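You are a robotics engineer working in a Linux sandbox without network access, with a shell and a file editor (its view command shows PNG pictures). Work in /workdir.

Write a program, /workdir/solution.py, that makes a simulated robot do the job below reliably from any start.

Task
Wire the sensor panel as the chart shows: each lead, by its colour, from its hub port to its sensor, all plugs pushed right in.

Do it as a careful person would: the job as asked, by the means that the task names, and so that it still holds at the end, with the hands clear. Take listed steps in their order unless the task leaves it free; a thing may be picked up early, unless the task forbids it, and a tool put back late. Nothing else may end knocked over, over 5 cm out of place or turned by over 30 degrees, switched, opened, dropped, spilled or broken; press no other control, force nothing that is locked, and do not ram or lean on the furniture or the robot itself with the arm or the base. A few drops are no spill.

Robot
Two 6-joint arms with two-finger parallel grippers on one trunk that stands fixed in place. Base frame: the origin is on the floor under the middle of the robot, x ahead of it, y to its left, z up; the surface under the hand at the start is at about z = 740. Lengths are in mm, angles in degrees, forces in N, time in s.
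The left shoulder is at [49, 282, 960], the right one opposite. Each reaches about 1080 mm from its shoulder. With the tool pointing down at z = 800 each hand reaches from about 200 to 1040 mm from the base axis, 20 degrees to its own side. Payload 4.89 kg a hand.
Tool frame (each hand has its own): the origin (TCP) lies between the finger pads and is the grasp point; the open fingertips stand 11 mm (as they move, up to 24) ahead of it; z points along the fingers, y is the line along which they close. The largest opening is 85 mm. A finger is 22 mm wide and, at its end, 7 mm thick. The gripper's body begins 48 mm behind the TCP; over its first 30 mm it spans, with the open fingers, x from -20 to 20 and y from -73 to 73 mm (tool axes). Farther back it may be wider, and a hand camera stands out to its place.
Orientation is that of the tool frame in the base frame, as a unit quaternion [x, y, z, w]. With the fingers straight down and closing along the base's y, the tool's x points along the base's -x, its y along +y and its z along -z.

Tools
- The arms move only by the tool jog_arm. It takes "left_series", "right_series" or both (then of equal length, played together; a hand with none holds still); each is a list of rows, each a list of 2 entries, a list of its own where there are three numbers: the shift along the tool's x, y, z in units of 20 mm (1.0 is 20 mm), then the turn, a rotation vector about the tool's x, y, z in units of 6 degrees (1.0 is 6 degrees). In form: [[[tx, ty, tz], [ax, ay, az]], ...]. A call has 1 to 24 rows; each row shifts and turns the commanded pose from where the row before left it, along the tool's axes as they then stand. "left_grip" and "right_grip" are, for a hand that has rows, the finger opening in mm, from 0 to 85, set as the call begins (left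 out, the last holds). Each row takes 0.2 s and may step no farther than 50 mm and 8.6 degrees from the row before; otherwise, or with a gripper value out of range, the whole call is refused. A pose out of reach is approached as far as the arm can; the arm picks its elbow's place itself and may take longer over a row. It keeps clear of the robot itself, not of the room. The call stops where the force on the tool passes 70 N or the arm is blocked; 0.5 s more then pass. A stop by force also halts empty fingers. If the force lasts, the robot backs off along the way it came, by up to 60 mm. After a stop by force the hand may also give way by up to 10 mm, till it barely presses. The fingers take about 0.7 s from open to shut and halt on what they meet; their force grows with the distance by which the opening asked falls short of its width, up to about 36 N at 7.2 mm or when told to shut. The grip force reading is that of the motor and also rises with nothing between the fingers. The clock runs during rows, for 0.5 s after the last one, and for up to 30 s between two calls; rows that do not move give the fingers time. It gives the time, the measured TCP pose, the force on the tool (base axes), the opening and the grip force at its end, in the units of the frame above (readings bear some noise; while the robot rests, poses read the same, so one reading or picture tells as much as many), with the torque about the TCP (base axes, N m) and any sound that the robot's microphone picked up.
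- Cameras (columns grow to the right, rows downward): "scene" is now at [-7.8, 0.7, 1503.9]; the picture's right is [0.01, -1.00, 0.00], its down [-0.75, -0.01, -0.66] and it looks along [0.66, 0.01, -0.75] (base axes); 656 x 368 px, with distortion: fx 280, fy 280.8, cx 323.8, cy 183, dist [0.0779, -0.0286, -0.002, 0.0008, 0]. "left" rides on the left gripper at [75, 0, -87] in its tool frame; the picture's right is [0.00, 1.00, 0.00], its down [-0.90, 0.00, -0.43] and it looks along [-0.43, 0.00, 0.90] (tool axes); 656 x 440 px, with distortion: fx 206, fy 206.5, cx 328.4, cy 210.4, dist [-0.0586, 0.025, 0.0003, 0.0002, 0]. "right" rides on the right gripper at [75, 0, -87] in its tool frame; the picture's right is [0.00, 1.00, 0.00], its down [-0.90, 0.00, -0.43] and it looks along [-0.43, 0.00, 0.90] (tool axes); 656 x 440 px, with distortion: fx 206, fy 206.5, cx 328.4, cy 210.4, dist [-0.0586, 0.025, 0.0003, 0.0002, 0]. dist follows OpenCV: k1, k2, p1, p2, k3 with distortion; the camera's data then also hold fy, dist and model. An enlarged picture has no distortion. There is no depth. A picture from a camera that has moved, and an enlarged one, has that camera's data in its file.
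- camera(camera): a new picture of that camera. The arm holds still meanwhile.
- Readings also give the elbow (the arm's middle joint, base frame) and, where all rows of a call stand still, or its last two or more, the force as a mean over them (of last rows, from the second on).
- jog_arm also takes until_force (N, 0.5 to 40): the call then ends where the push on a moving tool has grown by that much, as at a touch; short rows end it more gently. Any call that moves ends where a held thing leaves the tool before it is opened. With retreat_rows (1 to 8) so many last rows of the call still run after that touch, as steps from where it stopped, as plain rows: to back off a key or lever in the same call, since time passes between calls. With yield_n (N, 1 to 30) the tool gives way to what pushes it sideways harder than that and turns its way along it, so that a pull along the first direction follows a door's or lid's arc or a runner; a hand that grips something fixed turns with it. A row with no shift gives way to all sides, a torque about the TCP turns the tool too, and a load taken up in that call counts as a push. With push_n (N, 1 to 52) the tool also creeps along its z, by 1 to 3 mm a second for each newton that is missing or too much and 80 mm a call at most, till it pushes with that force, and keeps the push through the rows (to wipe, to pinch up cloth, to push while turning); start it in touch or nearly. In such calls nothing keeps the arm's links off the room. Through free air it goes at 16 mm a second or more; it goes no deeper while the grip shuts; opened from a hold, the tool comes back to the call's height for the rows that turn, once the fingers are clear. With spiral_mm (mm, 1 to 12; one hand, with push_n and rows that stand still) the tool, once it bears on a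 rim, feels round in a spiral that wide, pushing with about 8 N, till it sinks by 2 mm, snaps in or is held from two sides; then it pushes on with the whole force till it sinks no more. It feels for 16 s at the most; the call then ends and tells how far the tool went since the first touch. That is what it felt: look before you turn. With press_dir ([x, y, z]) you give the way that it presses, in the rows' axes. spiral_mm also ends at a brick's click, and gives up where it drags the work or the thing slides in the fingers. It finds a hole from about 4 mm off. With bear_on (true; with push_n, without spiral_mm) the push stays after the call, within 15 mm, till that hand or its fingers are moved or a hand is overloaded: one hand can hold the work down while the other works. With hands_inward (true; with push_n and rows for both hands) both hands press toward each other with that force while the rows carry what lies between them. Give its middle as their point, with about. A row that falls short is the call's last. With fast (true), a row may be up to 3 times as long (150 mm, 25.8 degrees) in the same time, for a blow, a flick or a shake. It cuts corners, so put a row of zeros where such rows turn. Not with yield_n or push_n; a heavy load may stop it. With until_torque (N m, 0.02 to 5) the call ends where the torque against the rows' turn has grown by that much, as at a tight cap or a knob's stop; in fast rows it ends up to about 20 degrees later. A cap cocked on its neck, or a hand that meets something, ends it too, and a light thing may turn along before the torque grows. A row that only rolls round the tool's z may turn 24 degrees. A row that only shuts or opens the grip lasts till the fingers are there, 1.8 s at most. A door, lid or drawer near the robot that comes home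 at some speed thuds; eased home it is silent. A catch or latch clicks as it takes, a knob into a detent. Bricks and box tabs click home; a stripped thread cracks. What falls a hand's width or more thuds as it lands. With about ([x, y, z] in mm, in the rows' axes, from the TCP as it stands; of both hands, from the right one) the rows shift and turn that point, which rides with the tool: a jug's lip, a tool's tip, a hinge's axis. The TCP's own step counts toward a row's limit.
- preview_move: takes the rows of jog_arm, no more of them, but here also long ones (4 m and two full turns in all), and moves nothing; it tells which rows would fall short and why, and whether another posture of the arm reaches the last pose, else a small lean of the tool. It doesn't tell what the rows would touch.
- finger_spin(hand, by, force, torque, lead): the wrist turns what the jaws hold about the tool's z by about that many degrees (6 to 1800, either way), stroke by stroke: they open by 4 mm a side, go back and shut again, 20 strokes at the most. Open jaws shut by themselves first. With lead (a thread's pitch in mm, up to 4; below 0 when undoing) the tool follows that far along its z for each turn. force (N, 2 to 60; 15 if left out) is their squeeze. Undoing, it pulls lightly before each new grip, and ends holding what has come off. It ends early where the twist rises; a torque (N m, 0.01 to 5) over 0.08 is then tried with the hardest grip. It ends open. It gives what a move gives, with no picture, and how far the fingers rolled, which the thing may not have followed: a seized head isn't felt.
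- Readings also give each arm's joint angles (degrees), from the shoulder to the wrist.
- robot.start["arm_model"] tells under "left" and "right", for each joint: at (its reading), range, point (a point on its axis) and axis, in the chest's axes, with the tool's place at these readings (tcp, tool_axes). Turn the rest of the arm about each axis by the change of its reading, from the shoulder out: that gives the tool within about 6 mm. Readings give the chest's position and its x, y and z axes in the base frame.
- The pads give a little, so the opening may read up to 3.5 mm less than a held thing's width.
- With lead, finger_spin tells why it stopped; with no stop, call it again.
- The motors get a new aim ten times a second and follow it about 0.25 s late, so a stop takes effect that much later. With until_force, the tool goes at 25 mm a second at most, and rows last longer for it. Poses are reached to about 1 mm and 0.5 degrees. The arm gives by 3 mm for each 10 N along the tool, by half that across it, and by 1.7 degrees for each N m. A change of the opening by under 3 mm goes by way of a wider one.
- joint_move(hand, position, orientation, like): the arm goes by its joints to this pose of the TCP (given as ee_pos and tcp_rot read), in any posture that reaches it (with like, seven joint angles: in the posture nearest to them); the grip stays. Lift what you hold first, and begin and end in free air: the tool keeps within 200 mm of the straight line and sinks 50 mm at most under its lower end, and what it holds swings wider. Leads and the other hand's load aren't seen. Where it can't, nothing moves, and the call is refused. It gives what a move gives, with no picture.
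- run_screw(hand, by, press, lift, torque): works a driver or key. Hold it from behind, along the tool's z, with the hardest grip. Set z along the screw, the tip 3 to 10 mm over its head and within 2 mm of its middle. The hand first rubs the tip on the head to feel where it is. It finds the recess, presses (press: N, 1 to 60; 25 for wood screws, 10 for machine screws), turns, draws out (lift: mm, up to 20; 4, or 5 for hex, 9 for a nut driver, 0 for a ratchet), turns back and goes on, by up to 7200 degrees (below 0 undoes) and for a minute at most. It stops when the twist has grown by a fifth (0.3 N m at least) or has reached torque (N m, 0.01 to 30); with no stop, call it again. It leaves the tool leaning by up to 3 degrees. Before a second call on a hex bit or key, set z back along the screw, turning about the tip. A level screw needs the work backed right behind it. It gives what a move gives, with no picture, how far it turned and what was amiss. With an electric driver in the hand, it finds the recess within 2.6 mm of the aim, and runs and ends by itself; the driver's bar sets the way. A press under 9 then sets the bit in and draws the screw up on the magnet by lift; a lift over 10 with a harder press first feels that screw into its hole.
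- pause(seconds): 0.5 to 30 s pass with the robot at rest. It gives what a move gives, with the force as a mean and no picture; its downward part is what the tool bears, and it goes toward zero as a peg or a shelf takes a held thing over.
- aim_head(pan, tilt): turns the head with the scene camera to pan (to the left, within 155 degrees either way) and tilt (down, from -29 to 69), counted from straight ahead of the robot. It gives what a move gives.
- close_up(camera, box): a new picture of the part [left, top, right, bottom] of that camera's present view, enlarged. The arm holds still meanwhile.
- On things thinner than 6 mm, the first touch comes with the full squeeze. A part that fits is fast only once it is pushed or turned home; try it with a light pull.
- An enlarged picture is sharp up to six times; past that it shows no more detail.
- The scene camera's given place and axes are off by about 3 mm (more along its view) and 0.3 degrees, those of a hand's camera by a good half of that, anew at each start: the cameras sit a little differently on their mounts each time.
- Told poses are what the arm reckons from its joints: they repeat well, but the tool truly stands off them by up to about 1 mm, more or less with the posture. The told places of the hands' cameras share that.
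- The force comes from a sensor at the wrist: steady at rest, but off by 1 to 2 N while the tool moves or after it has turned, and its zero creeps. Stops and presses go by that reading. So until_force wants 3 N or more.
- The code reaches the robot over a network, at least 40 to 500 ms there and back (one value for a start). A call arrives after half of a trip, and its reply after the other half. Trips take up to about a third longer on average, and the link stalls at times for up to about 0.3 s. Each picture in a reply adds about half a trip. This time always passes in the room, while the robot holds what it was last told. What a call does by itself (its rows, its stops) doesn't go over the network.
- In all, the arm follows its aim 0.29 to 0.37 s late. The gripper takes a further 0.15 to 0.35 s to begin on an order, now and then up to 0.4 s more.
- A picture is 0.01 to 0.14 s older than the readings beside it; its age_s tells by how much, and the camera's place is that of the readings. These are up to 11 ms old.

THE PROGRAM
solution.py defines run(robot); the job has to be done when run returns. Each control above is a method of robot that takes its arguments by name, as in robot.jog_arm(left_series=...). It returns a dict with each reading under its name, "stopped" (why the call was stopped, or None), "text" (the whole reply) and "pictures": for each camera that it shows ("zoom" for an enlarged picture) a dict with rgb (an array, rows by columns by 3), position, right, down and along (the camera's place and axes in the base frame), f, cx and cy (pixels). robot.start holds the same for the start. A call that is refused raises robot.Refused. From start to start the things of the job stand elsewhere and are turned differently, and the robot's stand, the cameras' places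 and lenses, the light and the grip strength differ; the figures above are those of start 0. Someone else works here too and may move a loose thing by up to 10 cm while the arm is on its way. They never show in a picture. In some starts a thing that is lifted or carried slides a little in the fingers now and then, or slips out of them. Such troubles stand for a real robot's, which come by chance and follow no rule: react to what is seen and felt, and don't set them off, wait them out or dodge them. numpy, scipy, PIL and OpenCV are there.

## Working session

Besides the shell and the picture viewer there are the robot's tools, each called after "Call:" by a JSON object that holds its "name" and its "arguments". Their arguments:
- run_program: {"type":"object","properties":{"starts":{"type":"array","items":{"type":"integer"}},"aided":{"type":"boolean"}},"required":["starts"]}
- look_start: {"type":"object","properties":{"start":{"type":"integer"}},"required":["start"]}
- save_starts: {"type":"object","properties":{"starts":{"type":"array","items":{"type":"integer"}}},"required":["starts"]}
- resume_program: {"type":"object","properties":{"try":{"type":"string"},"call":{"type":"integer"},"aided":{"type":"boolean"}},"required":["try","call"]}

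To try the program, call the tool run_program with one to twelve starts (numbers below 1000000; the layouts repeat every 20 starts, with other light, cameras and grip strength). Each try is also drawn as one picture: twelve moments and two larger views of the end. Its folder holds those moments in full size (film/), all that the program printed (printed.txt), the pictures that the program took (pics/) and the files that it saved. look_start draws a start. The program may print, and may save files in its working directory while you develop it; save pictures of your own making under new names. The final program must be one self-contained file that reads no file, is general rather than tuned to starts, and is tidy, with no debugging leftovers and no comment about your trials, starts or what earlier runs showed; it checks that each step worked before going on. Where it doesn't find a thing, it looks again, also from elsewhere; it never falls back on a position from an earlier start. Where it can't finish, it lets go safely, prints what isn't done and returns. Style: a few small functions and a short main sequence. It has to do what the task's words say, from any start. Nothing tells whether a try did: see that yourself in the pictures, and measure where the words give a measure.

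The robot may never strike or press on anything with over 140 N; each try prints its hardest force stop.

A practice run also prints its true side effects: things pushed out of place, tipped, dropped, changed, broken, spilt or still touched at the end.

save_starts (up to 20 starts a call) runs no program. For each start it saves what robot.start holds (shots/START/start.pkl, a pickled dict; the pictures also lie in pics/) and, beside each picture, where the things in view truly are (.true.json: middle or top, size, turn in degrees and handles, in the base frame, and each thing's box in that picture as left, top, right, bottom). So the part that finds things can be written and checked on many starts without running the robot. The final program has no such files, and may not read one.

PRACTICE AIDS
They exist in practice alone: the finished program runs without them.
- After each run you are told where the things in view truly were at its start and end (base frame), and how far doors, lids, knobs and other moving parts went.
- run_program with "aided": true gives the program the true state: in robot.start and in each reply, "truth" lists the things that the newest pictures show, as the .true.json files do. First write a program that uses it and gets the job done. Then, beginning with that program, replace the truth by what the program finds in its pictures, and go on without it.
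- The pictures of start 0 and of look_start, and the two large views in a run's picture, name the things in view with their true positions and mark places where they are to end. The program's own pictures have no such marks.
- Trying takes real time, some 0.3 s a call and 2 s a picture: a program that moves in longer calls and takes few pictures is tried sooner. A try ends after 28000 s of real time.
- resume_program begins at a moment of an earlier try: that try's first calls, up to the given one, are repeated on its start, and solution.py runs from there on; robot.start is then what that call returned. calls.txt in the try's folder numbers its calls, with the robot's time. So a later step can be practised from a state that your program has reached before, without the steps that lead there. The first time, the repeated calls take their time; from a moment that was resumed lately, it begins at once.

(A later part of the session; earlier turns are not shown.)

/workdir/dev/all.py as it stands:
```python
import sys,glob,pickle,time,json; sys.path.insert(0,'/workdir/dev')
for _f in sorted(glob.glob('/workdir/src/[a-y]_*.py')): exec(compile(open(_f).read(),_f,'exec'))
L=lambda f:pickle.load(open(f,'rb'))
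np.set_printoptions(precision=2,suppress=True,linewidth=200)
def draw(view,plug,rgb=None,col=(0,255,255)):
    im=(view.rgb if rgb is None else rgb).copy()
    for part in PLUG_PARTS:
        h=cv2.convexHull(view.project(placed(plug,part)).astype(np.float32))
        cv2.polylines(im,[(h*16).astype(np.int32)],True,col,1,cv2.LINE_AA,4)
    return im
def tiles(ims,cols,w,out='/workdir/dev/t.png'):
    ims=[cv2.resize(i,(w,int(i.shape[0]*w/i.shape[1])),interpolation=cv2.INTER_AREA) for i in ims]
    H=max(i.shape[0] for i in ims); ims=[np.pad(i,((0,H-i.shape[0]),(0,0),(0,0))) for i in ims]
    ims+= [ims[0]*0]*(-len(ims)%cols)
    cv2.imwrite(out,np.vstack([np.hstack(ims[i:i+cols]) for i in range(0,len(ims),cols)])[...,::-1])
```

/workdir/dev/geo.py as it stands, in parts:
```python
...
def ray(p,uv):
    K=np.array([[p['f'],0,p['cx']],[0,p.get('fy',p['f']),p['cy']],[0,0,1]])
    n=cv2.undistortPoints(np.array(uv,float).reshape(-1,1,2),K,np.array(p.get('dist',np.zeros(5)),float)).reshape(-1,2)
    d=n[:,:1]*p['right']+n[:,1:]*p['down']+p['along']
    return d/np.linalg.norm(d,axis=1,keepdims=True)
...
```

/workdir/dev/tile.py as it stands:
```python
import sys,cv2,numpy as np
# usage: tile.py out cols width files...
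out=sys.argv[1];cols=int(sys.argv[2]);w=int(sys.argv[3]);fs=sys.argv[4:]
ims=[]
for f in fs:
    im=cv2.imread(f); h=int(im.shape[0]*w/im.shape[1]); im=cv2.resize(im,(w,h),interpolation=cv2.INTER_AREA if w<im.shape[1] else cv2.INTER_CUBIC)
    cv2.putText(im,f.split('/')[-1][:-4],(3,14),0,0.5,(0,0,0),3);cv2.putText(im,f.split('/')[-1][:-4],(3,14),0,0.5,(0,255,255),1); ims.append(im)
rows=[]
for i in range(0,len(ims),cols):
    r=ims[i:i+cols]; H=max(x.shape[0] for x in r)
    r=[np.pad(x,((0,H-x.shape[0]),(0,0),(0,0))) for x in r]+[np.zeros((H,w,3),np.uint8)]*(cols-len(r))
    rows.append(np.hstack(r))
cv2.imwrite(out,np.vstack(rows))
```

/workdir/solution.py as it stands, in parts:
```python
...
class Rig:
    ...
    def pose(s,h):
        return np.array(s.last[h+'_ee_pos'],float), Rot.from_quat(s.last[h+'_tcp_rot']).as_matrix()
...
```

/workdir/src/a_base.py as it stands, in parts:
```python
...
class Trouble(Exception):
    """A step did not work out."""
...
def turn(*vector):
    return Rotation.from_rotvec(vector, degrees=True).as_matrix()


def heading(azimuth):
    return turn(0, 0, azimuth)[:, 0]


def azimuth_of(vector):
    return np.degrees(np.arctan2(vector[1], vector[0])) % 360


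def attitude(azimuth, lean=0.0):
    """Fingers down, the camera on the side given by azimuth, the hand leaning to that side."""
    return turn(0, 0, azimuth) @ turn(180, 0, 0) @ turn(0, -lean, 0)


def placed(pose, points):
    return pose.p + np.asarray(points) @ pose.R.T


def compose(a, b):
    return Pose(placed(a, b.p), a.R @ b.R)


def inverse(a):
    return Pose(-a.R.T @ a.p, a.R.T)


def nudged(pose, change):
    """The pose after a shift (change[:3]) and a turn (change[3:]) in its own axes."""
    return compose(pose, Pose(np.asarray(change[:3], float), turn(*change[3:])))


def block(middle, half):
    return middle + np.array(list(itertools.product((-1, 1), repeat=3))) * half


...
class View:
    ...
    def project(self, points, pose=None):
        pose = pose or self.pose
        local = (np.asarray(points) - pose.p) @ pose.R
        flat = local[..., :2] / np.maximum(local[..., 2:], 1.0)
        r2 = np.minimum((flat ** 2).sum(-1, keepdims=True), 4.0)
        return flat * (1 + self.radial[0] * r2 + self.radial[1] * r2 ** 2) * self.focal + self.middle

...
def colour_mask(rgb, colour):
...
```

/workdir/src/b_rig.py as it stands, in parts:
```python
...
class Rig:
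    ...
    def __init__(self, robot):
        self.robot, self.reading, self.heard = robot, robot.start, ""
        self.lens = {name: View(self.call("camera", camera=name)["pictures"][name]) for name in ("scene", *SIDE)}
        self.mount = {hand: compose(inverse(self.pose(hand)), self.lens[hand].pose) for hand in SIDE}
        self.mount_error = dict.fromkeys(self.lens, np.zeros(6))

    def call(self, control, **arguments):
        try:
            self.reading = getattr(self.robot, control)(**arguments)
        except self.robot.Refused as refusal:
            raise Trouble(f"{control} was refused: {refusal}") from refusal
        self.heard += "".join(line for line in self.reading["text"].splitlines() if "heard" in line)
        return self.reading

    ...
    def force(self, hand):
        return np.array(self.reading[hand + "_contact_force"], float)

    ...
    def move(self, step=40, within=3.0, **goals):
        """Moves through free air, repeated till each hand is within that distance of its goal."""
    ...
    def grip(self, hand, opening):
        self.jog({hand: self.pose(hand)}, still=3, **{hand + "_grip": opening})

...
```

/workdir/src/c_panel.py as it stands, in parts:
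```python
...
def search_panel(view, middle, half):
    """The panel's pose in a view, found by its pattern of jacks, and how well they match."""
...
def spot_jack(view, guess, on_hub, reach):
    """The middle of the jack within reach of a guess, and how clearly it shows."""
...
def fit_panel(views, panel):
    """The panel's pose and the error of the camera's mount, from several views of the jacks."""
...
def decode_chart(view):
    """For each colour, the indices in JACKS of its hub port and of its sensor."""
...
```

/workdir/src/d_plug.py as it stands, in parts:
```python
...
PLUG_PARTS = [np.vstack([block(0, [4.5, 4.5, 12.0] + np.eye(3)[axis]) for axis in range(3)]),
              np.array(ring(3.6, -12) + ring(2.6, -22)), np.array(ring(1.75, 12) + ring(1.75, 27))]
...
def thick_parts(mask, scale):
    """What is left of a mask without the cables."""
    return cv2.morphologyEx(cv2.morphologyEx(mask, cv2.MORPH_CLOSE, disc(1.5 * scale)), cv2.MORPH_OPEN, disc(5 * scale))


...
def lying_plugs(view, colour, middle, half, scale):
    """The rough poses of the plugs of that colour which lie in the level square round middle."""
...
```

View /workdir/dev/t.png

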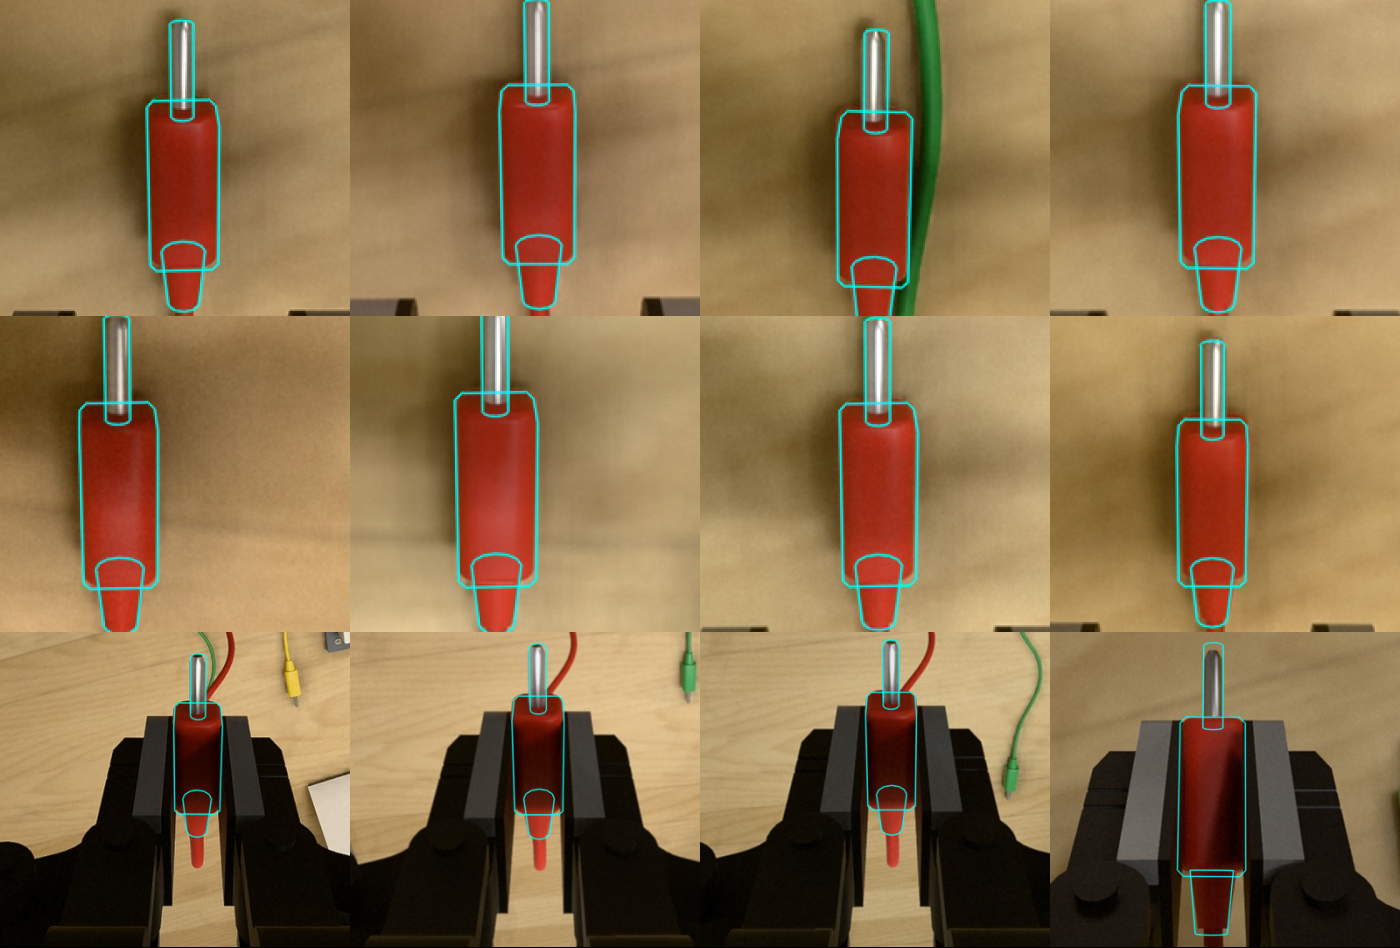

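```bash
cd /workdir && cat > src/e_job.py <<'E'


# ---------------------------------------------------------------- the steps

LEAN = 32.0
GRASP = Pose(np.array([5.0, 0.0, 16.0]), turn(0, LEAN, 0))    # a hanging plug as a hand takes it
PARKED = {hand: Pose(np.array([520.0, 420 * side, 1080]), attitude(180)) for hand, side in SIDE.items()}
INSERT_AZIMUTH = {"left": 170, "right": 240}


def holding(point, azimuth, lean=LEAN, held=GRASP):
    """The tool's pose that puts the middle of a held plug at that point."""
    axes = attitude(azimuth, lean)
    return Pose(point - axes @ held.p, axes)


class Job:
    def __init__(self, robot):
        self.rig = Rig(robot)
        self.panel = {}      # as each arm reckons it
        self.held = {}       # for each hand that holds a plug, the plug's pose in the tool frame

    def survey(self):
        rig = self.rig
        rig.move(**PARKED)
        middle = np.array([660, 0, NOMINAL_TABLE + JACK_HEIGHT])
        score, rough = search_panel(rig.look("scene", block(middle, [200, 300, 0])), middle, 330)
        for hand, side in SIDE.items():
            views = []
            for x, y, z, azimuth, lean in ((-4, 110, 130, -50, 0), (-4, -70, 150, 50, 0), (6, 0, 130, 0, -20), (6, 0, 90, 0, 25)):
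                rig.move(**{hand: Pose(placed(rough, [x, y * side, z]), attitude(180 + azimuth * side, lean))})
                views.append(rig.look(hand, placed(rough, JACKS * 1.15)))
            self.panel[hand], rig.mount_error[hand] = fit_panel(views, rough)
            rig.move(**{hand: PARKED[hand]})
        self.table = self.panel["right"].p[2] - JACK_HEIGHT
        self.chart = decode_chart(rig.look("scene", placed(rough, block([290, 0, 120], [150, 290, 160]))))

    def find(self, colour):
        plugs = []
        for side in SIDE.values():
            middle = placed(self.panel["right"], [0, 330 * side, PLUG_WIDTH / 2 - JACK_HEIGHT])
            view = self.rig.look("scene", block(middle, [240, 190, 0]))
            plugs += lying_plugs(view, colour, middle, 260, 2)
        local = lambda plug: compose(inverse(self.panel["right"]), plug).p
        plugs = [plug for plug in plugs if abs(local(plug)[1]) > 165]
        return min(plugs, key=lambda plug: plug.p[0])

    def pick(self, hand, colour, plug):
        rig = self.rig
        rig.move(**{hand: Pose(plug.p + 130 * UP, attitude(180))})
        for height in (90, 55):
            rig.move(**{hand: Pose(plug.p + height * UP, attitude(azimuth_of(plug.R[:, 2])))})
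            rig.grip(hand, 24)
            view = rig.look(hand, block(plug.p, [40, 40, 5]))
            near = lying_plugs(view, colour, plug.p, 50, 3)
            plug, quality = fit_plug([view], colour, near[0], [1, 10, 10, 15, 3, 5])
        tool = Pose(plug.p + (FINGERTIP - 1.5) * UP, attitude(azimuth_of(plug.R[:, 2])))
        rig.move(step=15, within=0.7, **{hand: tool})
        rig.grip(hand, 0)
        self.held[hand] = compose(inverse(tool), plug)
        rig.move(step=25, **{hand: Pose(tool.p - 120 * plug.R[:, 2] + 320 * UP, tool.R)})

    def take_hanging(self, hand, colour, point, azimuth):
        rig = self.rig
        rig.move(**{hand: holding(point + 90 * heading(azimuth), azimuth)})
        rig.grip(hand, 45)
        rig.call("pause", seconds=4)
        view = rig.look(hand, block(point, 45))
        plug = hanging_plug(view, colour, Pose(point, attitude(azimuth)))
        views = [view]
        for distance in (45, 0):
            plug, quality = fit_plug(views, colour, plug, [10, 10, 10, 8, 8, 8])
            across = np.cross(plug.R[:, 2], heading(azimuth))
            across /= np.linalg.norm(across)
            axes = np.stack([np.cross(across, plug.R[:, 2]), across, plug.R[:, 2]], axis=1)
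            rig.move(step=20, within=0.7, **{hand: compose(Pose(plug.p + distance * heading(azimuth), axes), inverse(GRASP))})
            views = [views[-1], rig.look(hand, block(plug.p, [16, 16, 30]))]
        plug, quality = fit_plug(views, colour, plug, [3, 3, 3, 5, 5, 8])
        seen = compose(inverse(rig.pose(hand)), plug)
        rig.grip(hand, 0)
        self.held[hand] = Pose(seen.p * [1, 0, 1], turn(0, np.degrees(np.arctan2(seen.R[0, 2], seen.R[2, 2])), 0))
        self.check_hold(hand, colour)

    def check_hold(self, hand, colour):
        tool = self.rig.pose(hand)
        guess = compose(tool, self.held[hand])
        view = self.rig.look(hand, placed(guess, block([0, 0, 3], [8, 14, 30])))
        plug, quality = fit_plug([view], colour, guess, [1.5, 0.5, 1.5, 1, 4, 1])
        return compose(inverse(tool), plug)

    def hand_over(self, picker, colour):
        rig, side, helper = self.rig, SIDE[picker], OTHER[picker]
        site = placed(self.panel[picker], [-10, 300 * side, 0])
        site[2] = self.table + 100
        first, second = 180 - 45 * side, 180 + 45 * side
        rig.move(**{picker: holding(site + 22 * heading(first) + 245 * UP, first, 0, self.held[picker])})
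        rig.move(**{helper: holding(site + 150 * heading(second) + 150 * UP, second)})
        self.take_hanging(helper, colour, site, second)
        outward = 180 + 90 * side
        rig.move(step=25, **{picker: holding(site + 100 * heading(first) + 100 * UP, first, LEAN, self.held[picker]),
                             helper: holding(site + 40 * heading(outward) + 100 * UP, outward)})
        rig.move(step=25, **{picker: holding(site + 80 * heading(180) + 30 * UP, 180, LEAN, self.held[picker]),
                             helper: holding(site + 25 * heading(outward) + 215 * UP, outward, -10)})
        rig.grip(picker, 45)
        self.take_hanging(picker, colour, site, 180)

    def over(self, hand, jack, height):
        """The tool's pose that holds its plug upright, with the tip that far over a jack."""
        return compose(Pose(jack + (PIN_TIP[2] + height) * UP, attitude(INSERT_AZIMUTH[hand])), inverse(self.held[hand]))

    def insert(self, hand, colour, index):
        rig = self.rig
        jack = placed(self.panel[hand], JACKS[index])
        rig.move(step=20, within=0.7, **{hand: self.over(hand, jack, 18)})
        self.held[hand] = self.check_hold(hand, colour)
        seen, clarity = spot_jack(rig.look(hand, block(jack + 8 * UP, 18)), jack, index < 7, 4)
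        note("jack", seen - jack, round(clarity, 2))
        if clarity > 0.8:
            jack = seen
        rig.move(step=10, within=0.4, **{hand: self.over(hand, jack, 2.5)})
        rig.look(hand, block(jack + 8 * UP, 18))
        rig.heard = ""
        rig.jog({hand: rig.pose(hand)}, still=1, push_n=18, spiral_mm=5, press_dir=self.held[hand].R[:, 2].tolist())
        note("tip", placed(compose(rig.pose(hand), self.held[hand]), PIN_TIP) - jack, rig.force(hand), rig.heard)
        rig.look(hand, block(jack + 8 * UP, 18))
        rig.grip(hand, 19)
        tool = rig.pose(hand)
        rig.move(step=15, **{hand: nudged(tool, [0, 0, -60, 0, 0, 0])})
        del self.held[hand]

    def wire(self, colour):
        rig = self.rig
        plug = self.find(colour)
        picker = "left" if plug.p[1] > self.panel["right"].p[1] else "right"
        self.pick(picker, colour, plug)
        self.hand_over(picker, colour)
        port, sensor = self.chart[colour]
        middle = (rig.pose("left").p + rig.pose("right").p) / 2
        middle[2] = self.table + 200
        offset = np.array([-80, 110, 0])
        rig.move(step=25, left=holding(middle + offset / 2, 150), right=holding(middle - offset / 2, 240))
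        jack = placed(self.panel["right"], JACKS[sensor])
        rig.move(step=25, left=holding(jack + offset + 170 * UP, 150), right=holding(jack + 150 * UP, 240))
        rig.move(step=25, left=holding(jack + offset + 130 * UP, 150), right=holding(jack + 70 * UP, 240))
        self.insert("right", colour, sensor)
        rig.move(right=Pose(rig.pose("right").p + [-30, -80, 150], attitude(220, 15)))
        rig.move(right=PARKED["right"])
        jack = placed(self.panel["left"], JACKS[port])
        rig.move(step=25, left=self.over("left", jack, 70))
        self.insert("left", colour, port)
        rig.move(left=Pose(rig.pose("left").p + [-30, 0, 150], attitude(180, 15)))
        rig.move(left=PARKED["left"])


def run(robot):
    job = Job(robot)
    job.survey()
    for colour in sorted(job.chart, key=lambda colour: job.chart[colour][1]):
        job.wire(colour)
E
cat >> src/d_plug.py <<'E'


def hanging_plug(view, colour, guess):
    """The rough pose of the plug of that colour that hangs nearest to a guess."""
    scale = view.scale(guess.p)
    _, _, stats, middles = cv2.connectedComponentsWithStats(thick_parts(colour_mask(view.rgb, colour), scale))
    sizes = stats[1:, cv2.CC_STAT_AREA] / scale ** 2
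    fitting = np.flatnonzero((sizes > 170) & (sizes < 800))
    if not len(fitting):
        raise Trouble("no plug is seen hanging")
    best = min(fitting, key=lambda i: np.linalg.norm(middles[1 + i] - view.project(guess.p)))
    distance = np.linalg.norm(guess.p - view.pose.p) * np.sqrt(370 / sizes[best])
    return Pose(view.pose.p + distance * view.ray(middles[1 + best]), guess.R)
E
cat > dev/hooks.py <<'E'


# ================================================================ development hooks
import pickle, traceback, time
np.set_printoptions(precision=1, suppress=True, linewidth=200)
STATE = {"n": 0, "rig": None, "fit": 0}
LOG = open("log.txt", "w")
def note(*a):
    print(f"[{STATE['rig'].reading['clock']:.0f}s c{STATE.get('calls')} p{STATE['n']}]" if STATE["rig"] else "", *a, file=LOG, flush=True)
_call, _look, _fit = Rig.call, Rig.look, fit_plug
def call(self, control, **a):
    STATE["rig"] = self
    r = _call(self, control, **a)
    STATE["calls"] = STATE.get("calls", 0) + 1
    extra = [l for l in r["text"].split("\n") if l and not l.startswith(("left_", "right_", "clock", "chest", "head", "left joints", "right joints", "picture"))]
    if control in ("jog_arm", "pause") and (extra or r["stopped"]): note("  ", control, r["stopped"], extra)
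    return r
def truth_plugs(r, colour):
    T = r.get("truth") or []
    T = T["things"] if isinstance(T, dict) else T
    return [t for t in T if t["name"] == colour + " sensor plug"]
def look(self, camera, points):
    v = _look(self, camera, points)
    STATE["n"] += 1
    v.name = f"v{STATE['n']:03d}_{camera}"
    v.truth = {"truth": self.reading.get("truth")}
    v.tool = tuple(self.pose(camera)) if camera in SIDE else None
    cv2.imwrite(v.name + ".png", v.rgb[..., ::-1])
    pickle.dump(dict(pose=tuple(v.pose), focal=v.focal, middle=v.middle, truth=v.truth, tool=v.tool), open(v.name + ".pkl", "wb"))
    return v
def fit_plug(views, colour, guess, leeway, *more):
    plug, q = _fit(views, colour, guess, np.array(leeway, float), *more)
    v = views[-1]
    im = v.rgb.copy()
    for part in PLUG_PARTS:
        h = cv2.convexHull(v.project(placed(plug, part)).astype(np.float32))
        cv2.polylines(im, [(h * 16).astype(np.int32)], True, (0, 255, 255), 1, cv2.LINE_AA, 4)
    cv2.imwrite("f" + v.name[1:] + ".jpg", im[..., ::-1])
    pickle.dump(dict(views=[w.name for w in views], colour=colour, guess=tuple(guess), leeway=leeway, plug=tuple(plug)), open("f" + v.name[1:] + ".pkl", "wb"))
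    T = truth_plugs(v.truth, colour)
    c = placed(plug, [0, 0, 2.5])
    tr = ""
    if T:
        t = min(T, key=lambda t: np.linalg.norm(t["centre"] - c))
        tr = f"err {c - t['centre']} true tilt {t.get('tilt')} yaw {t.get('yaw')}"
    loc = compose(inverse(Pose(*v.tool)), plug) if v.tool else plug
    note("fit", v.name, colour, f"q{q:.2f}", "at", plug.p, "moved", compose(inverse(guess), plug).p, f"tilt {np.degrees(np.arccos(-plug.R[2, 2])):.1f}", "tool", loc.p, f"phi {np.degrees(np.arctan2(loc.R[0, 2], loc.R[2, 2])):.1f}", tr)
    return plug, q
Rig.call, Rig.look = call, look
def traced(name):
    f = getattr(Job, name)
    def g(self, *a, **k):
        note(">", name, *[x for x in a if isinstance(x, (str, int))])
        return f(self, *a, **k)
    setattr(Job, name, g)
for _n in [n for n in vars(Job) if n[0] != "_" and callable(getattr(Job, n)) and n not in ("over", "jack")]: traced(_n)
_run = run
def run(robot):
    try:
        _run(robot)
    except Exception:
        note(traceback.format_exc())
        print("EXC", traceback.format_exc()[-300:])
    note("end", round(time.process_time()), "s cpu")
E
cat > dev/build.sh <<'E'
#!/bin/bash
# usage: build.sh [final]
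cd /workdir
if [ "$1" = final ]; then cat src/[a-y]_*.py > solution.py; else cat src/[a-y]_*.py dev/hooks.py $@ > solution.py; fi
python3 -m py_compile solution.py && wc -l solution.py
E
chmod +x dev/build.sh
dev/build.sh
```

```text
638 solution.py
```

Call:
{"name": "run_program", "arguments": {"starts": [0], "aided": true}}

```text
start 0: the program crashed; ended at 0 s after 3 calls; force stops 0; side effects: none; picture: runs/011_start0/film.png
truly, at the start (base frame, mm): blue sensor lead middle [625.0, 179.0, 742.0]; blue sensor plug middle [486.0, 180.0, 745.0], turned 90.0 degrees; blue sensor plug middle [765.0, 179.0, 745.0], turned -90.0 degrees; yellow sensor lead middle [631.0, -279.0, 742.0]; yellow sensor plug middle [491.0, -273.0, 745.0], turned 87.0 degrees; yellow sensor plug middle [770.0, -286.0, 745.0], turned -93.0 degrees; white sensor lead middle [631.0, 138.0, 742.0]; white sensor plug middle [492.0, 147.0, 745.0], turned 86.0 degrees; white sensor plug middle [770.0, 129.0, 745.0], turned -94.0 degrees; red sensor lead middle [657.0, -414.0, 742.0]; red sensor plug middle [523.0, -376.0, 745.0], turned 74.0 degrees; red sensor plug middle [792.0, -451.0, 745.0], turned -106.0 degrees; purple sensor lead middle [728.0, 245.0, 742.0]; purple sensor plug middle [593.0, 212.0, 745.0], turned 104.0 degrees; purple sensor plug middle [864.0, 278.0, 745.0], turned -76.0 degrees; green sensor lead middle [694.0, -357.0, 742.0]
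truly, at the end (base frame, mm): blue sensor lead middle [625.0, 179.0, 742.0]; blue sensor plug middle [486.0, 180.0, 745.0], turned 90.0 degrees; blue sensor plug middle [765.0, 179.0, 745.0], turned -90.0 degrees; yellow sensor lead middle [631.0, -279.0, 742.0]; yellow sensor plug middle [491.0, -273.0, 745.0], turned 87.0 degrees; yellow sensor plug middle [770.0, -286.0, 745.0], turned -93.0 degrees; white sensor lead middle [631.0, 138.0, 742.0]; white sensor plug middle [492.0, 147.0, 745.0], turned 86.0 degrees; white sensor plug middle [770.0, 129.0, 745.0], turned -94.0 degrees; red sensor lead middle [657.0, -414.0, 742.0]; red sensor plug middle [523.0, -376.0, 745.0], turned 74.0 degrees; red sensor plug middle [792.0, -451.0, 745.0], turned -106.0 degrees; purple sensor lead middle [728.0, 245.0, 742.0]; purple sensor plug middle [593.0, 212.0, 745.0], turned 104.0 degrees; purple sensor plug middle [864.0, 278.0, 745.0], turned -76.0 degrees; green sensor lead middle [694.0, -357.0, 742.0]
Traceback (most recent call last):
  File "solution.py", line 634, in run
    _run(robot)
    ~~~~^^^^^^^
  File "solution.py", line 571, in run
    job = Job(robot)
  File "solution.py", line 434, in __init__
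    self.rig = Rig(robot)
               ~~~^^^^^^^
  File "solution.py", line 155, in __init__
    self.mount = {hand: compose(inverse(self.pose(hand)), self.lens[hand].pose) for hand in SIDE}
                                        ~~~~~~~~~^^^^^^
  File "solution.py", line 167, in pose
    return Pose(np.array(self.reading[hand + "_ee_pos"], float),
                         ~~~~~~~~~~~~^^^^^^^^^^^^^^^^^^
KeyError: 'left_ee_pos'

During handling of the above exception, another exception occurred:

Traceback (most recent call last):
  File "solution.py", line 636, in run
    note(traceback.format_exc())
    ~~~~^^^^^^^^^^^^^^^^^^^^^^^^
  File "solution.py", line 583, in note
    print(f"[{STATE['rig'].reading['clock']:.0f}s c{STATE.get('calls')} p{STATE['n']}]" if STATE["rig"] else "", *a, file=LOG, flush=True)
              ~~~~~~~~~~~~~~~~~~~~^^^^^^^^^
KeyError: 'clock'
```

```bash
cd /workdir && python3 - <<'E'
s=open('src/b_rig.py').read()
s=s.replace('''robot, robot.start, ""
''','''robot, dict(robot.start), ""
''')
s=s.replace('''            self.reading = getattr(self.robot, control)(**arguments)
''','''            self.reading.update(getattr(self.robot, control)(**arguments))
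''')
open('src/b_rig.py','w').write(s)
E
dev/build.sh
```

```text
638 solution.py
```

Call:
{"name": "run_program", "arguments": {"starts": [0], "aided": true}}

```text
start 0: the program ran to its end; ended at 66 s after 42 calls; force stops 0; side effects: sw yellow lead a is still touched; picture: runs/012_start0/film.png
truly, at the start (base frame, mm): blue sensor lead middle [625.0, 179.0, 742.0]; blue sensor plug middle [486.0, 180.0, 745.0], turned 90.0 degrees; blue sensor plug middle [765.0, 179.0, 745.0], turned -90.0 degrees; yellow sensor lead middle [631.0, -279.0, 742.0]; yellow sensor plug middle [491.0, -273.0, 745.0], turned 87.0 degrees; yellow sensor plug middle [770.0, -286.0, 745.0], turned -93.0 degrees; white sensor lead middle [631.0, 138.0, 742.0]; white sensor plug middle [492.0, 147.0, 745.0], turned 86.0 degrees; white sensor plug middle [770.0, 129.0, 745.0], turned -94.0 degrees; red sensor lead middle [657.0, -414.0, 742.0]; red sensor plug middle [523.0, -376.0, 745.0], turned 74.0 degrees; red sensor plug middle [792.0, -451.0, 745.0], turned -106.0 degrees; purple sensor lead middle [728.0, 245.0, 742.0]; purple sensor plug middle [593.0, 212.0, 745.0], turned 104.0 degrees; purple sensor plug middle [864.0, 278.0, 745.0], turned -76.0 degrees; green sensor lead middle [694.0, -357.0, 742.0]
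truly, at the end (base frame, mm): blue sensor lead middle [625.0, 179.0, 742.0]; blue sensor plug middle [486.0, 180.0, 745.0], turned 90.0 degrees; blue sensor plug middle [765.0, 179.0, 745.0], turned -90.0 degrees; yellow sensor lead middle [641.0, -357.0, 984.0]; yellow sensor plug middle [599.0, -397.0, 1088.0], turned 135.0 degrees; yellow sensor plug middle [647.0, -352.0, 842.0], turned -51.0 degrees; white sensor lead middle [631.0, 138.0, 742.0]; white sensor plug middle [492.0, 147.0, 745.0], turned 86.0 degrees; white sensor plug middle [770.0, 129.0, 745.0], turned -94.0 degrees; red sensor lead middle [657.0, -414.0, 742.0]; red sensor plug middle [523.0, -376.0, 745.0], turned 74.0 degrees; red sensor plug middle [792.0, -451.0, 745.0], turned -106.0 degrees; purple sensor lead middle [728.0, 245.0, 742.0]; purple sensor plug middle [593.0, 212.0, 745.0], turned 104.0 degrees; purple sensor plug middle [864.0, 278.0, 745.0], turned -76.0 degrees; green sensor lead middle [694.0, -357.0, 742.0]
EXC , line 628, in g
    return f(self, *a, **k)
  File "solution.py", line 484, in take_hanging
    plug = hanging_plug(view, colour, Pose(point, attitude(azimuth)))
  File "solution.py", line 412, in hanging_plug
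    raise Trouble("no plug is seen hanging")
<run_path>.Trouble: no plug is seen hanging
```

```bash
cd /workdir && cut -c1-260 runs/012_start0/log.txt | head -90
```

```text
[0s c3 p0] > survey
[34s c24 p10] > wire yellow
[34s c24 p10] > find yellow
[34s c26 p12] > pick right yellow
[41s c30 p13] fit v013_right yellow q0.86 at [ 495.  -273.8  744.6] moved [-1.2 -0.   2.7] tilt 90.6 tool [-2.  -2.3 91.2] phi 90.7 err [ 1.5 -0.7 -0.3] true tilt 90 yaw 87.0
[44s c33 p14] fit v014_right yellow q0.90 at [ 495.5 -273.6  744. ] moved [-0.6  0.   2.8] tilt 90.8 tool [-1.   0.6 55.6] phi 91.0 err [ 2.  -0.5 -0.9] true tilt 90 yaw 87.0
[51s c36 p14] > hand_over right yellow
[57s c38 p14] > take_hanging left yellow 135
[66s c42 p15] Traceback (most recent call last):
  File "solution.py", line 634, in run
    _run(robot)
    ~~~~^^^^^^^
  File "solution.py", line 574, in run
    job.wire(colour)
    ~~~~~~~~^^^^^^^^
  File "solution.py", line 628, in g
    return f(self, *a, **k)
  File "solution.py", line 551, in wire
    self.hand_over(picker, colour)
    ~~~~~~~~~~~~~~^^^^^^^^^^^^^^^^
  File "solution.py", line 628, in g
    return f(self, *a, **k)
  File "solution.py", line 513, in hand_over
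    self.take_hanging(helper, colour, site, second)
    ~~~~~~~~~~~~~~~~~^^^^^^^^^^^^^^^^^^^^^^^^^^^^^^
  File "solution.py", line 628, in g
    return f(self, *a, **k)
  File "solution.py", line 484, in take_hanging
    plug = hanging_plug(view, colour, Pose(point, attitude(azimuth)))
  File "solution.py", line 412, in hanging_plug
    raise Trouble("no plug is seen hanging")
<run_path>.Trouble: no plug is seen hanging

[66s c42 p15] end 5 s cpu
```

```bash
cd /workdir && ls runs/012_start0/film | tail -n 4 && python3 dev/tile.py dev/t.png 2 600 runs/012_start0/v015_left.png runs/012_start0/f014_right.jpg runs/012_start0/film/$(ls runs/012_start0/film | tail -n 1) runs/012_start0/v012_scene.png
```

```text
08_53s.png
09_59s.png
10_66s.png
11_66s.png
```

View /workdir/dev/t.png

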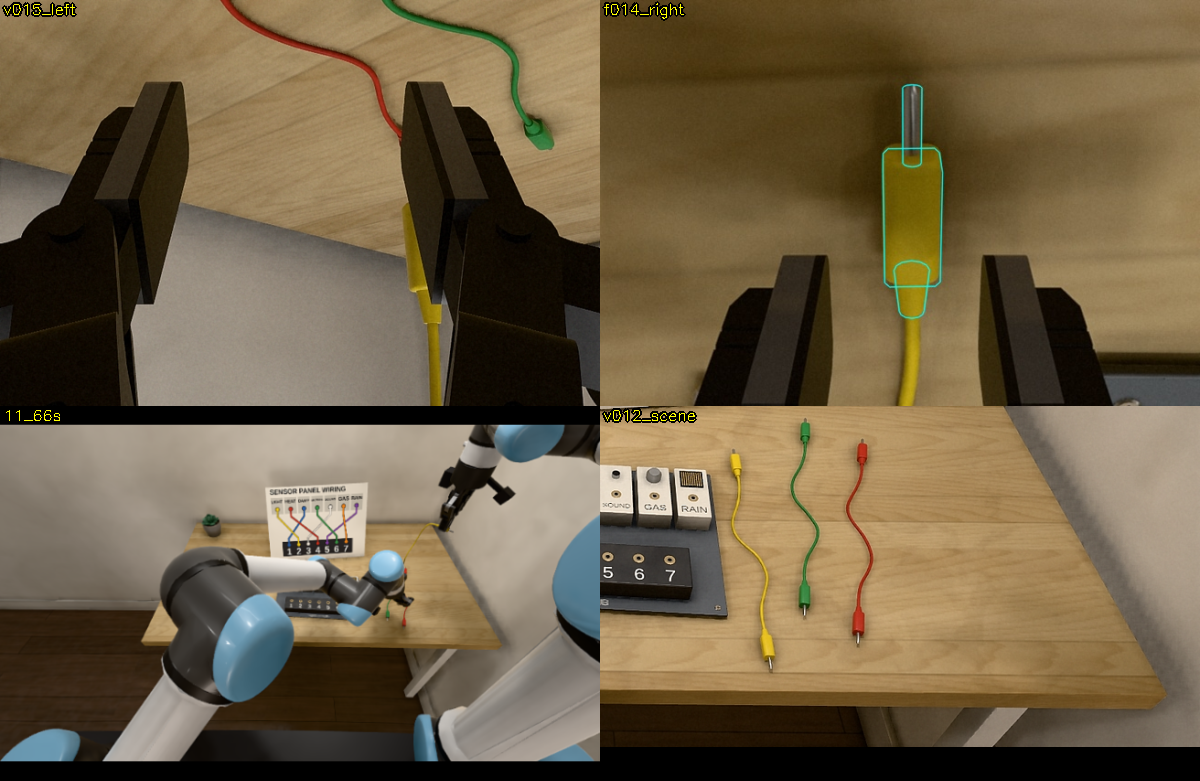

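```bash
cd /workdir && python3 - <<'E'
s=open('src/e_job.py').read()
s=s.replace('''        rig.grip(hand, 45)
        rig.call("pause", seconds=4)
        view = rig.look(hand, block(point, 45))
''','''        rig.grip(hand, 85)
        rig.call("pause", seconds=4)
        view = rig.look(hand, block(point, 55))
''')
s=s.replace('''inverse(GRASP))})
            views =''','''inverse(GRASP))})
            rig.grip(hand, 36)
            views =''')
s=s.replace("site[2] = self.table + 100","site[2] = self.table + 70")
s=s.replace("site + 22 * heading(first) + 245 * UP","site + 62 * heading(first) + 245 * UP")
s=s.replace("holding(site + 80 * heading(180) + 30 * UP, 180","holding(site + 70 * heading(180) + 30 * UP, 180")
s=s.replace("site + 25 * heading(outward) + 215 * UP","site + 75 * heading(outward) + 195 * UP")
s=s.replace("rig.grip(picker, 45)","rig.grip(picker, 85)")
open('src/e_job.py','w').write(s)
E
dev/build.sh; cat > dev/lg.sh <<'E'
#!/bin/bash
# latest run folder for a start
ls -d /workdir/runs/*_start$1 | tail -n 1
E
chmod +x dev/lg.sh
```

```text
639 solution.py
```

Call:
{"name": "run_program", "arguments": {"starts": [0], "aided": true}}

```text
start 0: the program ran to its end; ended at 81 s after 54 calls; force stops 0; side effects: sw yellow lead a is still touched; picture: runs/013_start0/film.png
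truly, at the start (base frame, mm): blue sensor lead middle [625.0, 179.0, 742.0]; blue sensor plug middle [486.0, 180.0, 745.0], turned 90.0 degrees; blue sensor plug middle [765.0, 179.0, 745.0], turned -90.0 degrees; yellow sensor lead middle [631.0, -279.0, 742.0]; yellow sensor plug middle [491.0, -273.0, 745.0], turned 87.0 degrees; yellow sensor plug middle [770.0, -286.0, 745.0], turned -93.0 degrees; white sensor lead middle [631.0, 138.0, 742.0]; white sensor plug middle [492.0, 147.0, 745.0], turned 86.0 degrees; white sensor plug middle [770.0, 129.0, 745.0], turned -94.0 degrees; red sensor lead middle [657.0, -414.0, 742.0]; red sensor plug middle [523.0, -376.0, 745.0], turned 74.0 degrees; red sensor plug middle [792.0, -451.0, 745.0], turned -106.0 degrees; purple sensor lead middle [728.0, 245.0, 742.0]; purple sensor plug middle [593.0, 212.0, 745.0], turned 104.0 degrees; purple sensor plug middle [864.0, 278.0, 745.0], turned -76.0 degrees; green sensor lead middle [694.0, -357.0, 742.0]
truly, at the end (base frame, mm): blue sensor lead middle [625.0, 179.0, 742.0]; blue sensor plug middle [486.0, 180.0, 745.0], turned 90.0 degrees; blue sensor plug middle [765.0, 179.0, 745.0], turned -90.0 degrees; yellow sensor lead middle [641.0, -372.0, 819.0]; yellow sensor plug middle [542.0, -389.0, 851.0], turned 97.0 degrees; yellow sensor plug middle [620.0, -318.0, 746.0], turned -110.0 degrees; white sensor lead middle [631.0, 138.0, 742.0]; white sensor plug middle [492.0, 147.0, 745.0], turned 86.0 degrees; white sensor plug middle [770.0, 129.0, 745.0], turned -94.0 degrees; red sensor lead middle [657.0, -414.0, 742.0]; red sensor plug middle [523.0, -376.0, 745.0], turned 74.0 degrees; red sensor plug middle [792.0, -451.0, 745.0], turned -106.0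 degrees; purple sensor lead middle [728.0, 245.0, 742.0]; purple sensor plug middle [593.0, 212.0, 745.0], turned 104.0 degrees; purple sensor plug middle [864.0, 278.0, 745.0], turned -76.0 degrees; green sensor lead middle [694.0, -357.0, 742.0]
EXC (outward) + 195 * UP, outward, -10)})
                         ^^^^^^^^^^^^^^^^^^^^^^^^^^^^^^^^^^^^^^^^^^^^^^^^^^^^^^^^^^^^^^^^^^^^^^^^
  File "solution.py", line 196, in move
    raise Trouble(stopped or "a hand cannot get where it is to go")
<run_path>.Trouble: a hand cannot get where it is to go
```

```bash
cd /workdir && grep -v '^  File\|^    ' runs/013_start0/log.txt | cut -c1-300 | head -70
```

```text
[0s c3 p0] > survey
[34s c24 p10] > wire yellow
[34s c24 p10] > find yellow
[34s c26 p12] > pick right yellow
[40s c30 p13] fit v013_right yellow q0.88 at [ 494.9 -273.4  744.7] moved [-1.2 -0.   2.5] tilt 90.4 tool [-2.8 -0.8 91.1] phi 90.2 err [ 1.4 -0.3 -0.3] true tilt 90 yaw 87.0
[43s c33 p14] fit v014_right yellow q0.86 at [ 495.3 -273.5  744.3] moved [-0.4 -0.1  2.9] tilt 90.3 tool [-0.4 -0.1 55. ] phi 90.2 err [ 1.8 -0.3 -0.7] true tilt 90 yaw 87.0
[51s c36 p14] > hand_over right yellow
[57s c38 p14] > take_hanging left yellow 135
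[65s c42 p15] fit v015_left yellow q0.95 at [ 619.5 -379.5  814.8] moved [-0.3 -0.4  3. ] tilt 1.1 tool [-75.7   1.7  61.7] phi 33.1 err [-0.5  0.5  0.3] true tilt 3 yaw -51.0
[69s c45 p16] fit v016_left yellow q0.96 at [ 620.5 -380.4  814.1] moved [-1.3  0.1  0.6] tilt 8.1 tool [-34.6  -0.3  40.2] phi 38.9 err [ 0.2 -0.1 -0.3] true tilt 3 yaw -51.0
[72s c48 p17] fit v017_left yellow q0.57 at [ 619.5 -379.6  814.6] moved [ 1.2 -0.2 -0.3] tilt 8.9 tool [ 6.1  0.5 14.9] phi 33.0 err [-17.8  22.6  -0.9] true tilt 3 yaw -62.0
[74s c49 p17] > check_hold left yellow
[74s c50 p18] fit v018_left yellow q0.00 at [ 619.2 -380.   814.5] moved [0. 0. 0.] tilt 8.9 tool [ 6.1  0.  14.9] phi 33.0 err [-18.1  23.3  -0.9] true tilt 3 yaw -63.0
[79s c52 p18]    jog_arm None ['left hand out of reach, approached as far as the arm can: row 4 (row 4: joint 3 at its end (1 is at the shoulder); short by 16.0 mm and 7.0 degrees)']
[80s c53 p18]    jog_arm None ['left hand out of reach, approached as far as the arm can: row 1 (row 1: joint 3 at its end (1 is at the shoulder); short by 15.0 mm and 7.0 degrees)']
[81s c54 p18]    jog_arm None ['left hand out of reach, approached as far as the arm can: row 1 (row 1: joint 3 at its end (1 is at the shoulder); short by 15.0 mm and 7.0 degrees)']
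[81s c54 p18] Traceback (most recent call last):
<run_path>.Trouble: a hand cannot get where it is to go

[81s c54 p18] end 6 s cpu
```

```bash
cd /workdir && python3 dev/tile.py dev/t.png 3 460 runs/013_start0/f01[5678]*.jpg runs/013_start0/film/1[01]*.png
```

```text
(no output)
```

View /workdir/dev/t.png

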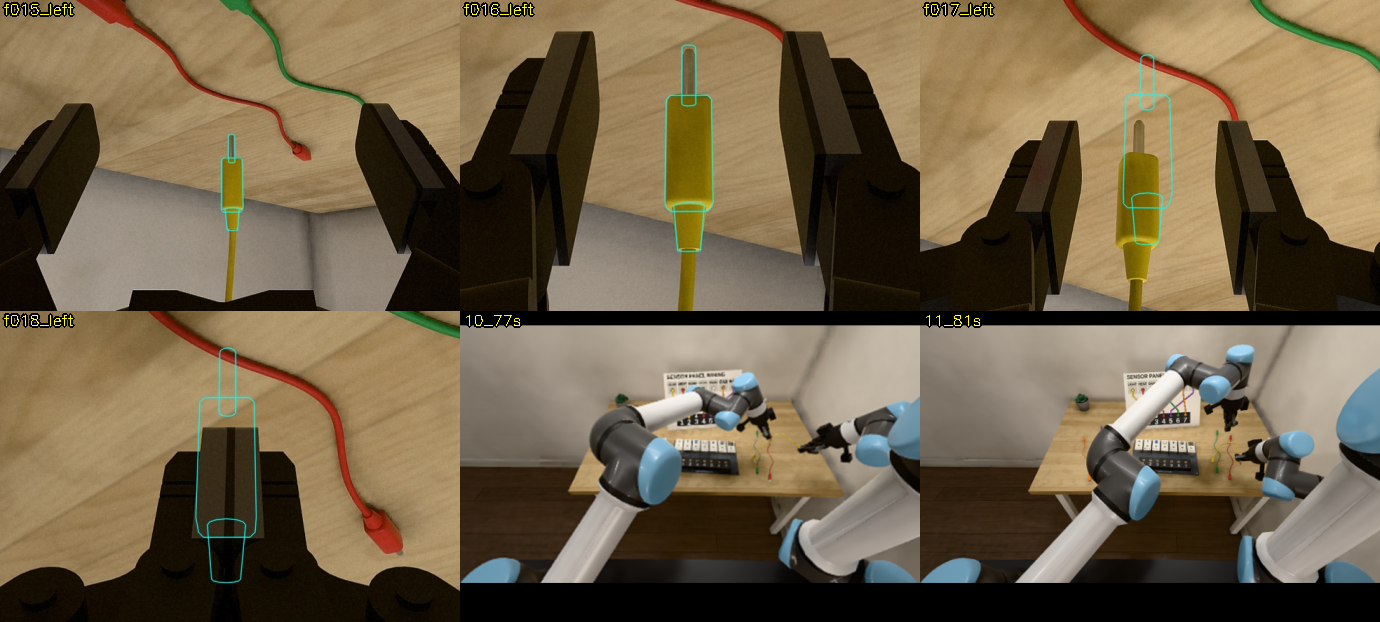

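```bash
cd /workdir && python3 - <<'E'
import cv2,numpy as np,glob
f=sorted(glob.glob('runs/013_start0/film/*'));print(f)
im=cv2.imread('runs/013_start0/film.png');print(im.shape)
a=cv2.imread(f[9]);print(a.shape)
E
```

```text
['runs/013_start0/film/00_0s.png', 'runs/013_start0/film/01_0s.png', 'runs/013_start0/film/02_12s.png', 'runs/013_start0/film/03_19s.png', 'runs/013_start0/film/04_25s.png', 'runs/013_start0/film/05_34s.png', 'runs/013_start0/film/06_47s.png', 'runs/013_start0/film/07_53s.png', 'runs/013_start0/film/08_59s.png', 'runs/013_start0/film/09_65s.png', 'runs/013_start0/film/10_77s.png', 'runs/013_start0/film/11_81s.png']
(1000, 1280, 3)
(400, 640, 3)
```

View /workdir/runs/013_start0/film.png

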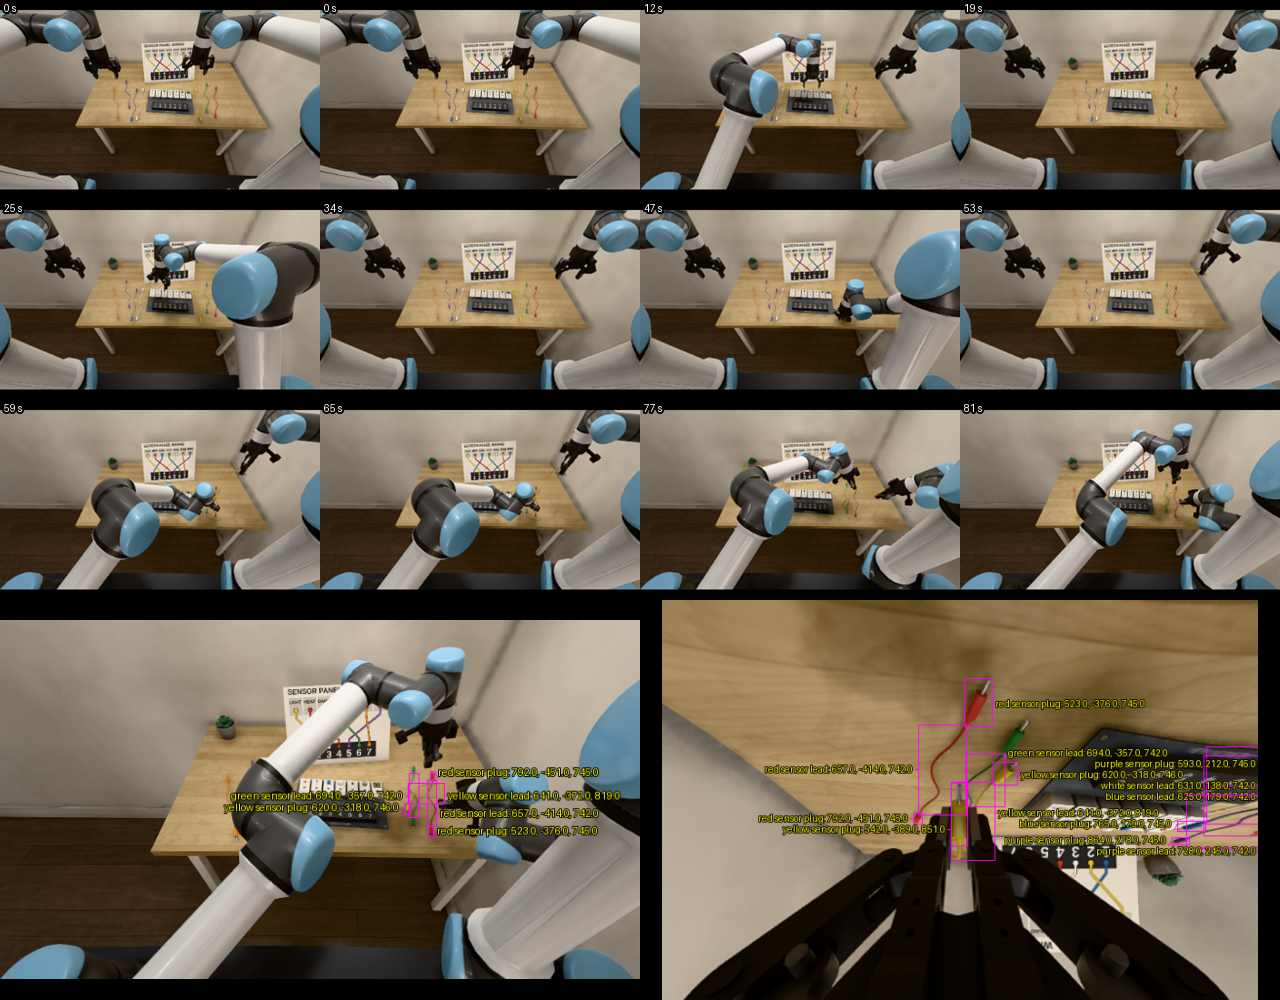

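```bash
cd /workdir && cat > dev/x_hand.py <<'E'


def run(robot):
    rig = Rig(robot)
    rig.move(right=Pose(np.array([620, -150, 1000.]), attitude(180)), left=Pose(np.array([580, 250, 1120.]), attitude(90, 30)))
    rig.move(left=Pose(np.array([620, 200, 1120.]), attitude(90, 55)))
    rig.grip("right", 11)
    rig.look("left", block(np.array([620, -150, 1130.]), [170, 10, 170]))
    rig.move(right=Pose(np.array([620, -150, 1000.]), attitude(270)))
    rig.look("left", block(np.array([620, -150, 1130.]), [170, 10, 170]))
E
dev/build.sh dev/x_hand.py
```

```text
649 solution.py
```

Call:
{"name": "run_program", "arguments": {"starts": [0], "aided": true}}

```text
start 0: the program ran to its end; ended at 11 s after 9 calls; force stops 0; side effects: none; picture: runs/014_start0/film.png
truly, at the start (base frame, mm): blue sensor lead middle [625.0, 179.0, 742.0]; blue sensor plug middle [486.0, 180.0, 745.0], turned 90.0 degrees; blue sensor plug middle [765.0, 179.0, 745.0], turned -90.0 degrees; yellow sensor lead middle [631.0, -279.0, 742.0]; yellow sensor plug middle [491.0, -273.0, 745.0], turned 87.0 degrees; yellow sensor plug middle [770.0, -286.0, 745.0], turned -93.0 degrees; white sensor lead middle [631.0, 138.0, 742.0]; white sensor plug middle [492.0, 147.0, 745.0], turned 86.0 degrees; white sensor plug middle [770.0, 129.0, 745.0], turned -94.0 degrees; red sensor lead middle [657.0, -414.0, 742.0]; red sensor plug middle [523.0, -376.0, 745.0], turned 74.0 degrees; red sensor plug middle [792.0, -451.0, 745.0], turned -106.0 degrees; purple sensor lead middle [728.0, 245.0, 742.0]; purple sensor plug middle [593.0, 212.0, 745.0], turned 104.0 degrees; purple sensor plug middle [864.0, 278.0, 745.0], turned -76.0 degrees; green sensor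 lead middle [694.0, -357.0, 742.0]
truly, at the end (base frame, mm): blue sensor lead middle [625.0, 179.0, 742.0]; blue sensor plug middle [486.0, 180.0, 745.0], turned 90.0 degrees; blue sensor plug middle [765.0, 179.0, 745.0], turned -90.0 degrees; yellow sensor lead middle [631.0, -279.0, 742.0]; yellow sensor plug middle [491.0, -273.0, 745.0], turned 87.0 degrees; yellow sensor plug middle [770.0, -286.0, 745.0], turned -93.0 degrees; white sensor lead middle [631.0, 138.0, 742.0]; white sensor plug middle [492.0, 147.0, 745.0], turned 86.0 degrees; white sensor plug middle [770.0, 129.0, 745.0], turned -94.0 degrees; red sensor lead middle [657.0, -414.0, 742.0]; red sensor plug middle [523.0, -376.0, 745.0], turned 74.0 degrees; red sensor plug middle [792.0, -451.0, 745.0], turned -106.0 degrees; purple sensor lead middle [728.0, 245.0, 742.0]; purple sensor plug middle [593.0, 212.0, 745.0], turned 104.0 degrees; purple sensor plug middle [864.0, 278.0, 745.0], turned -76.0 degrees; green sensor lead middle [694.0, -357.0, 742.0]
```

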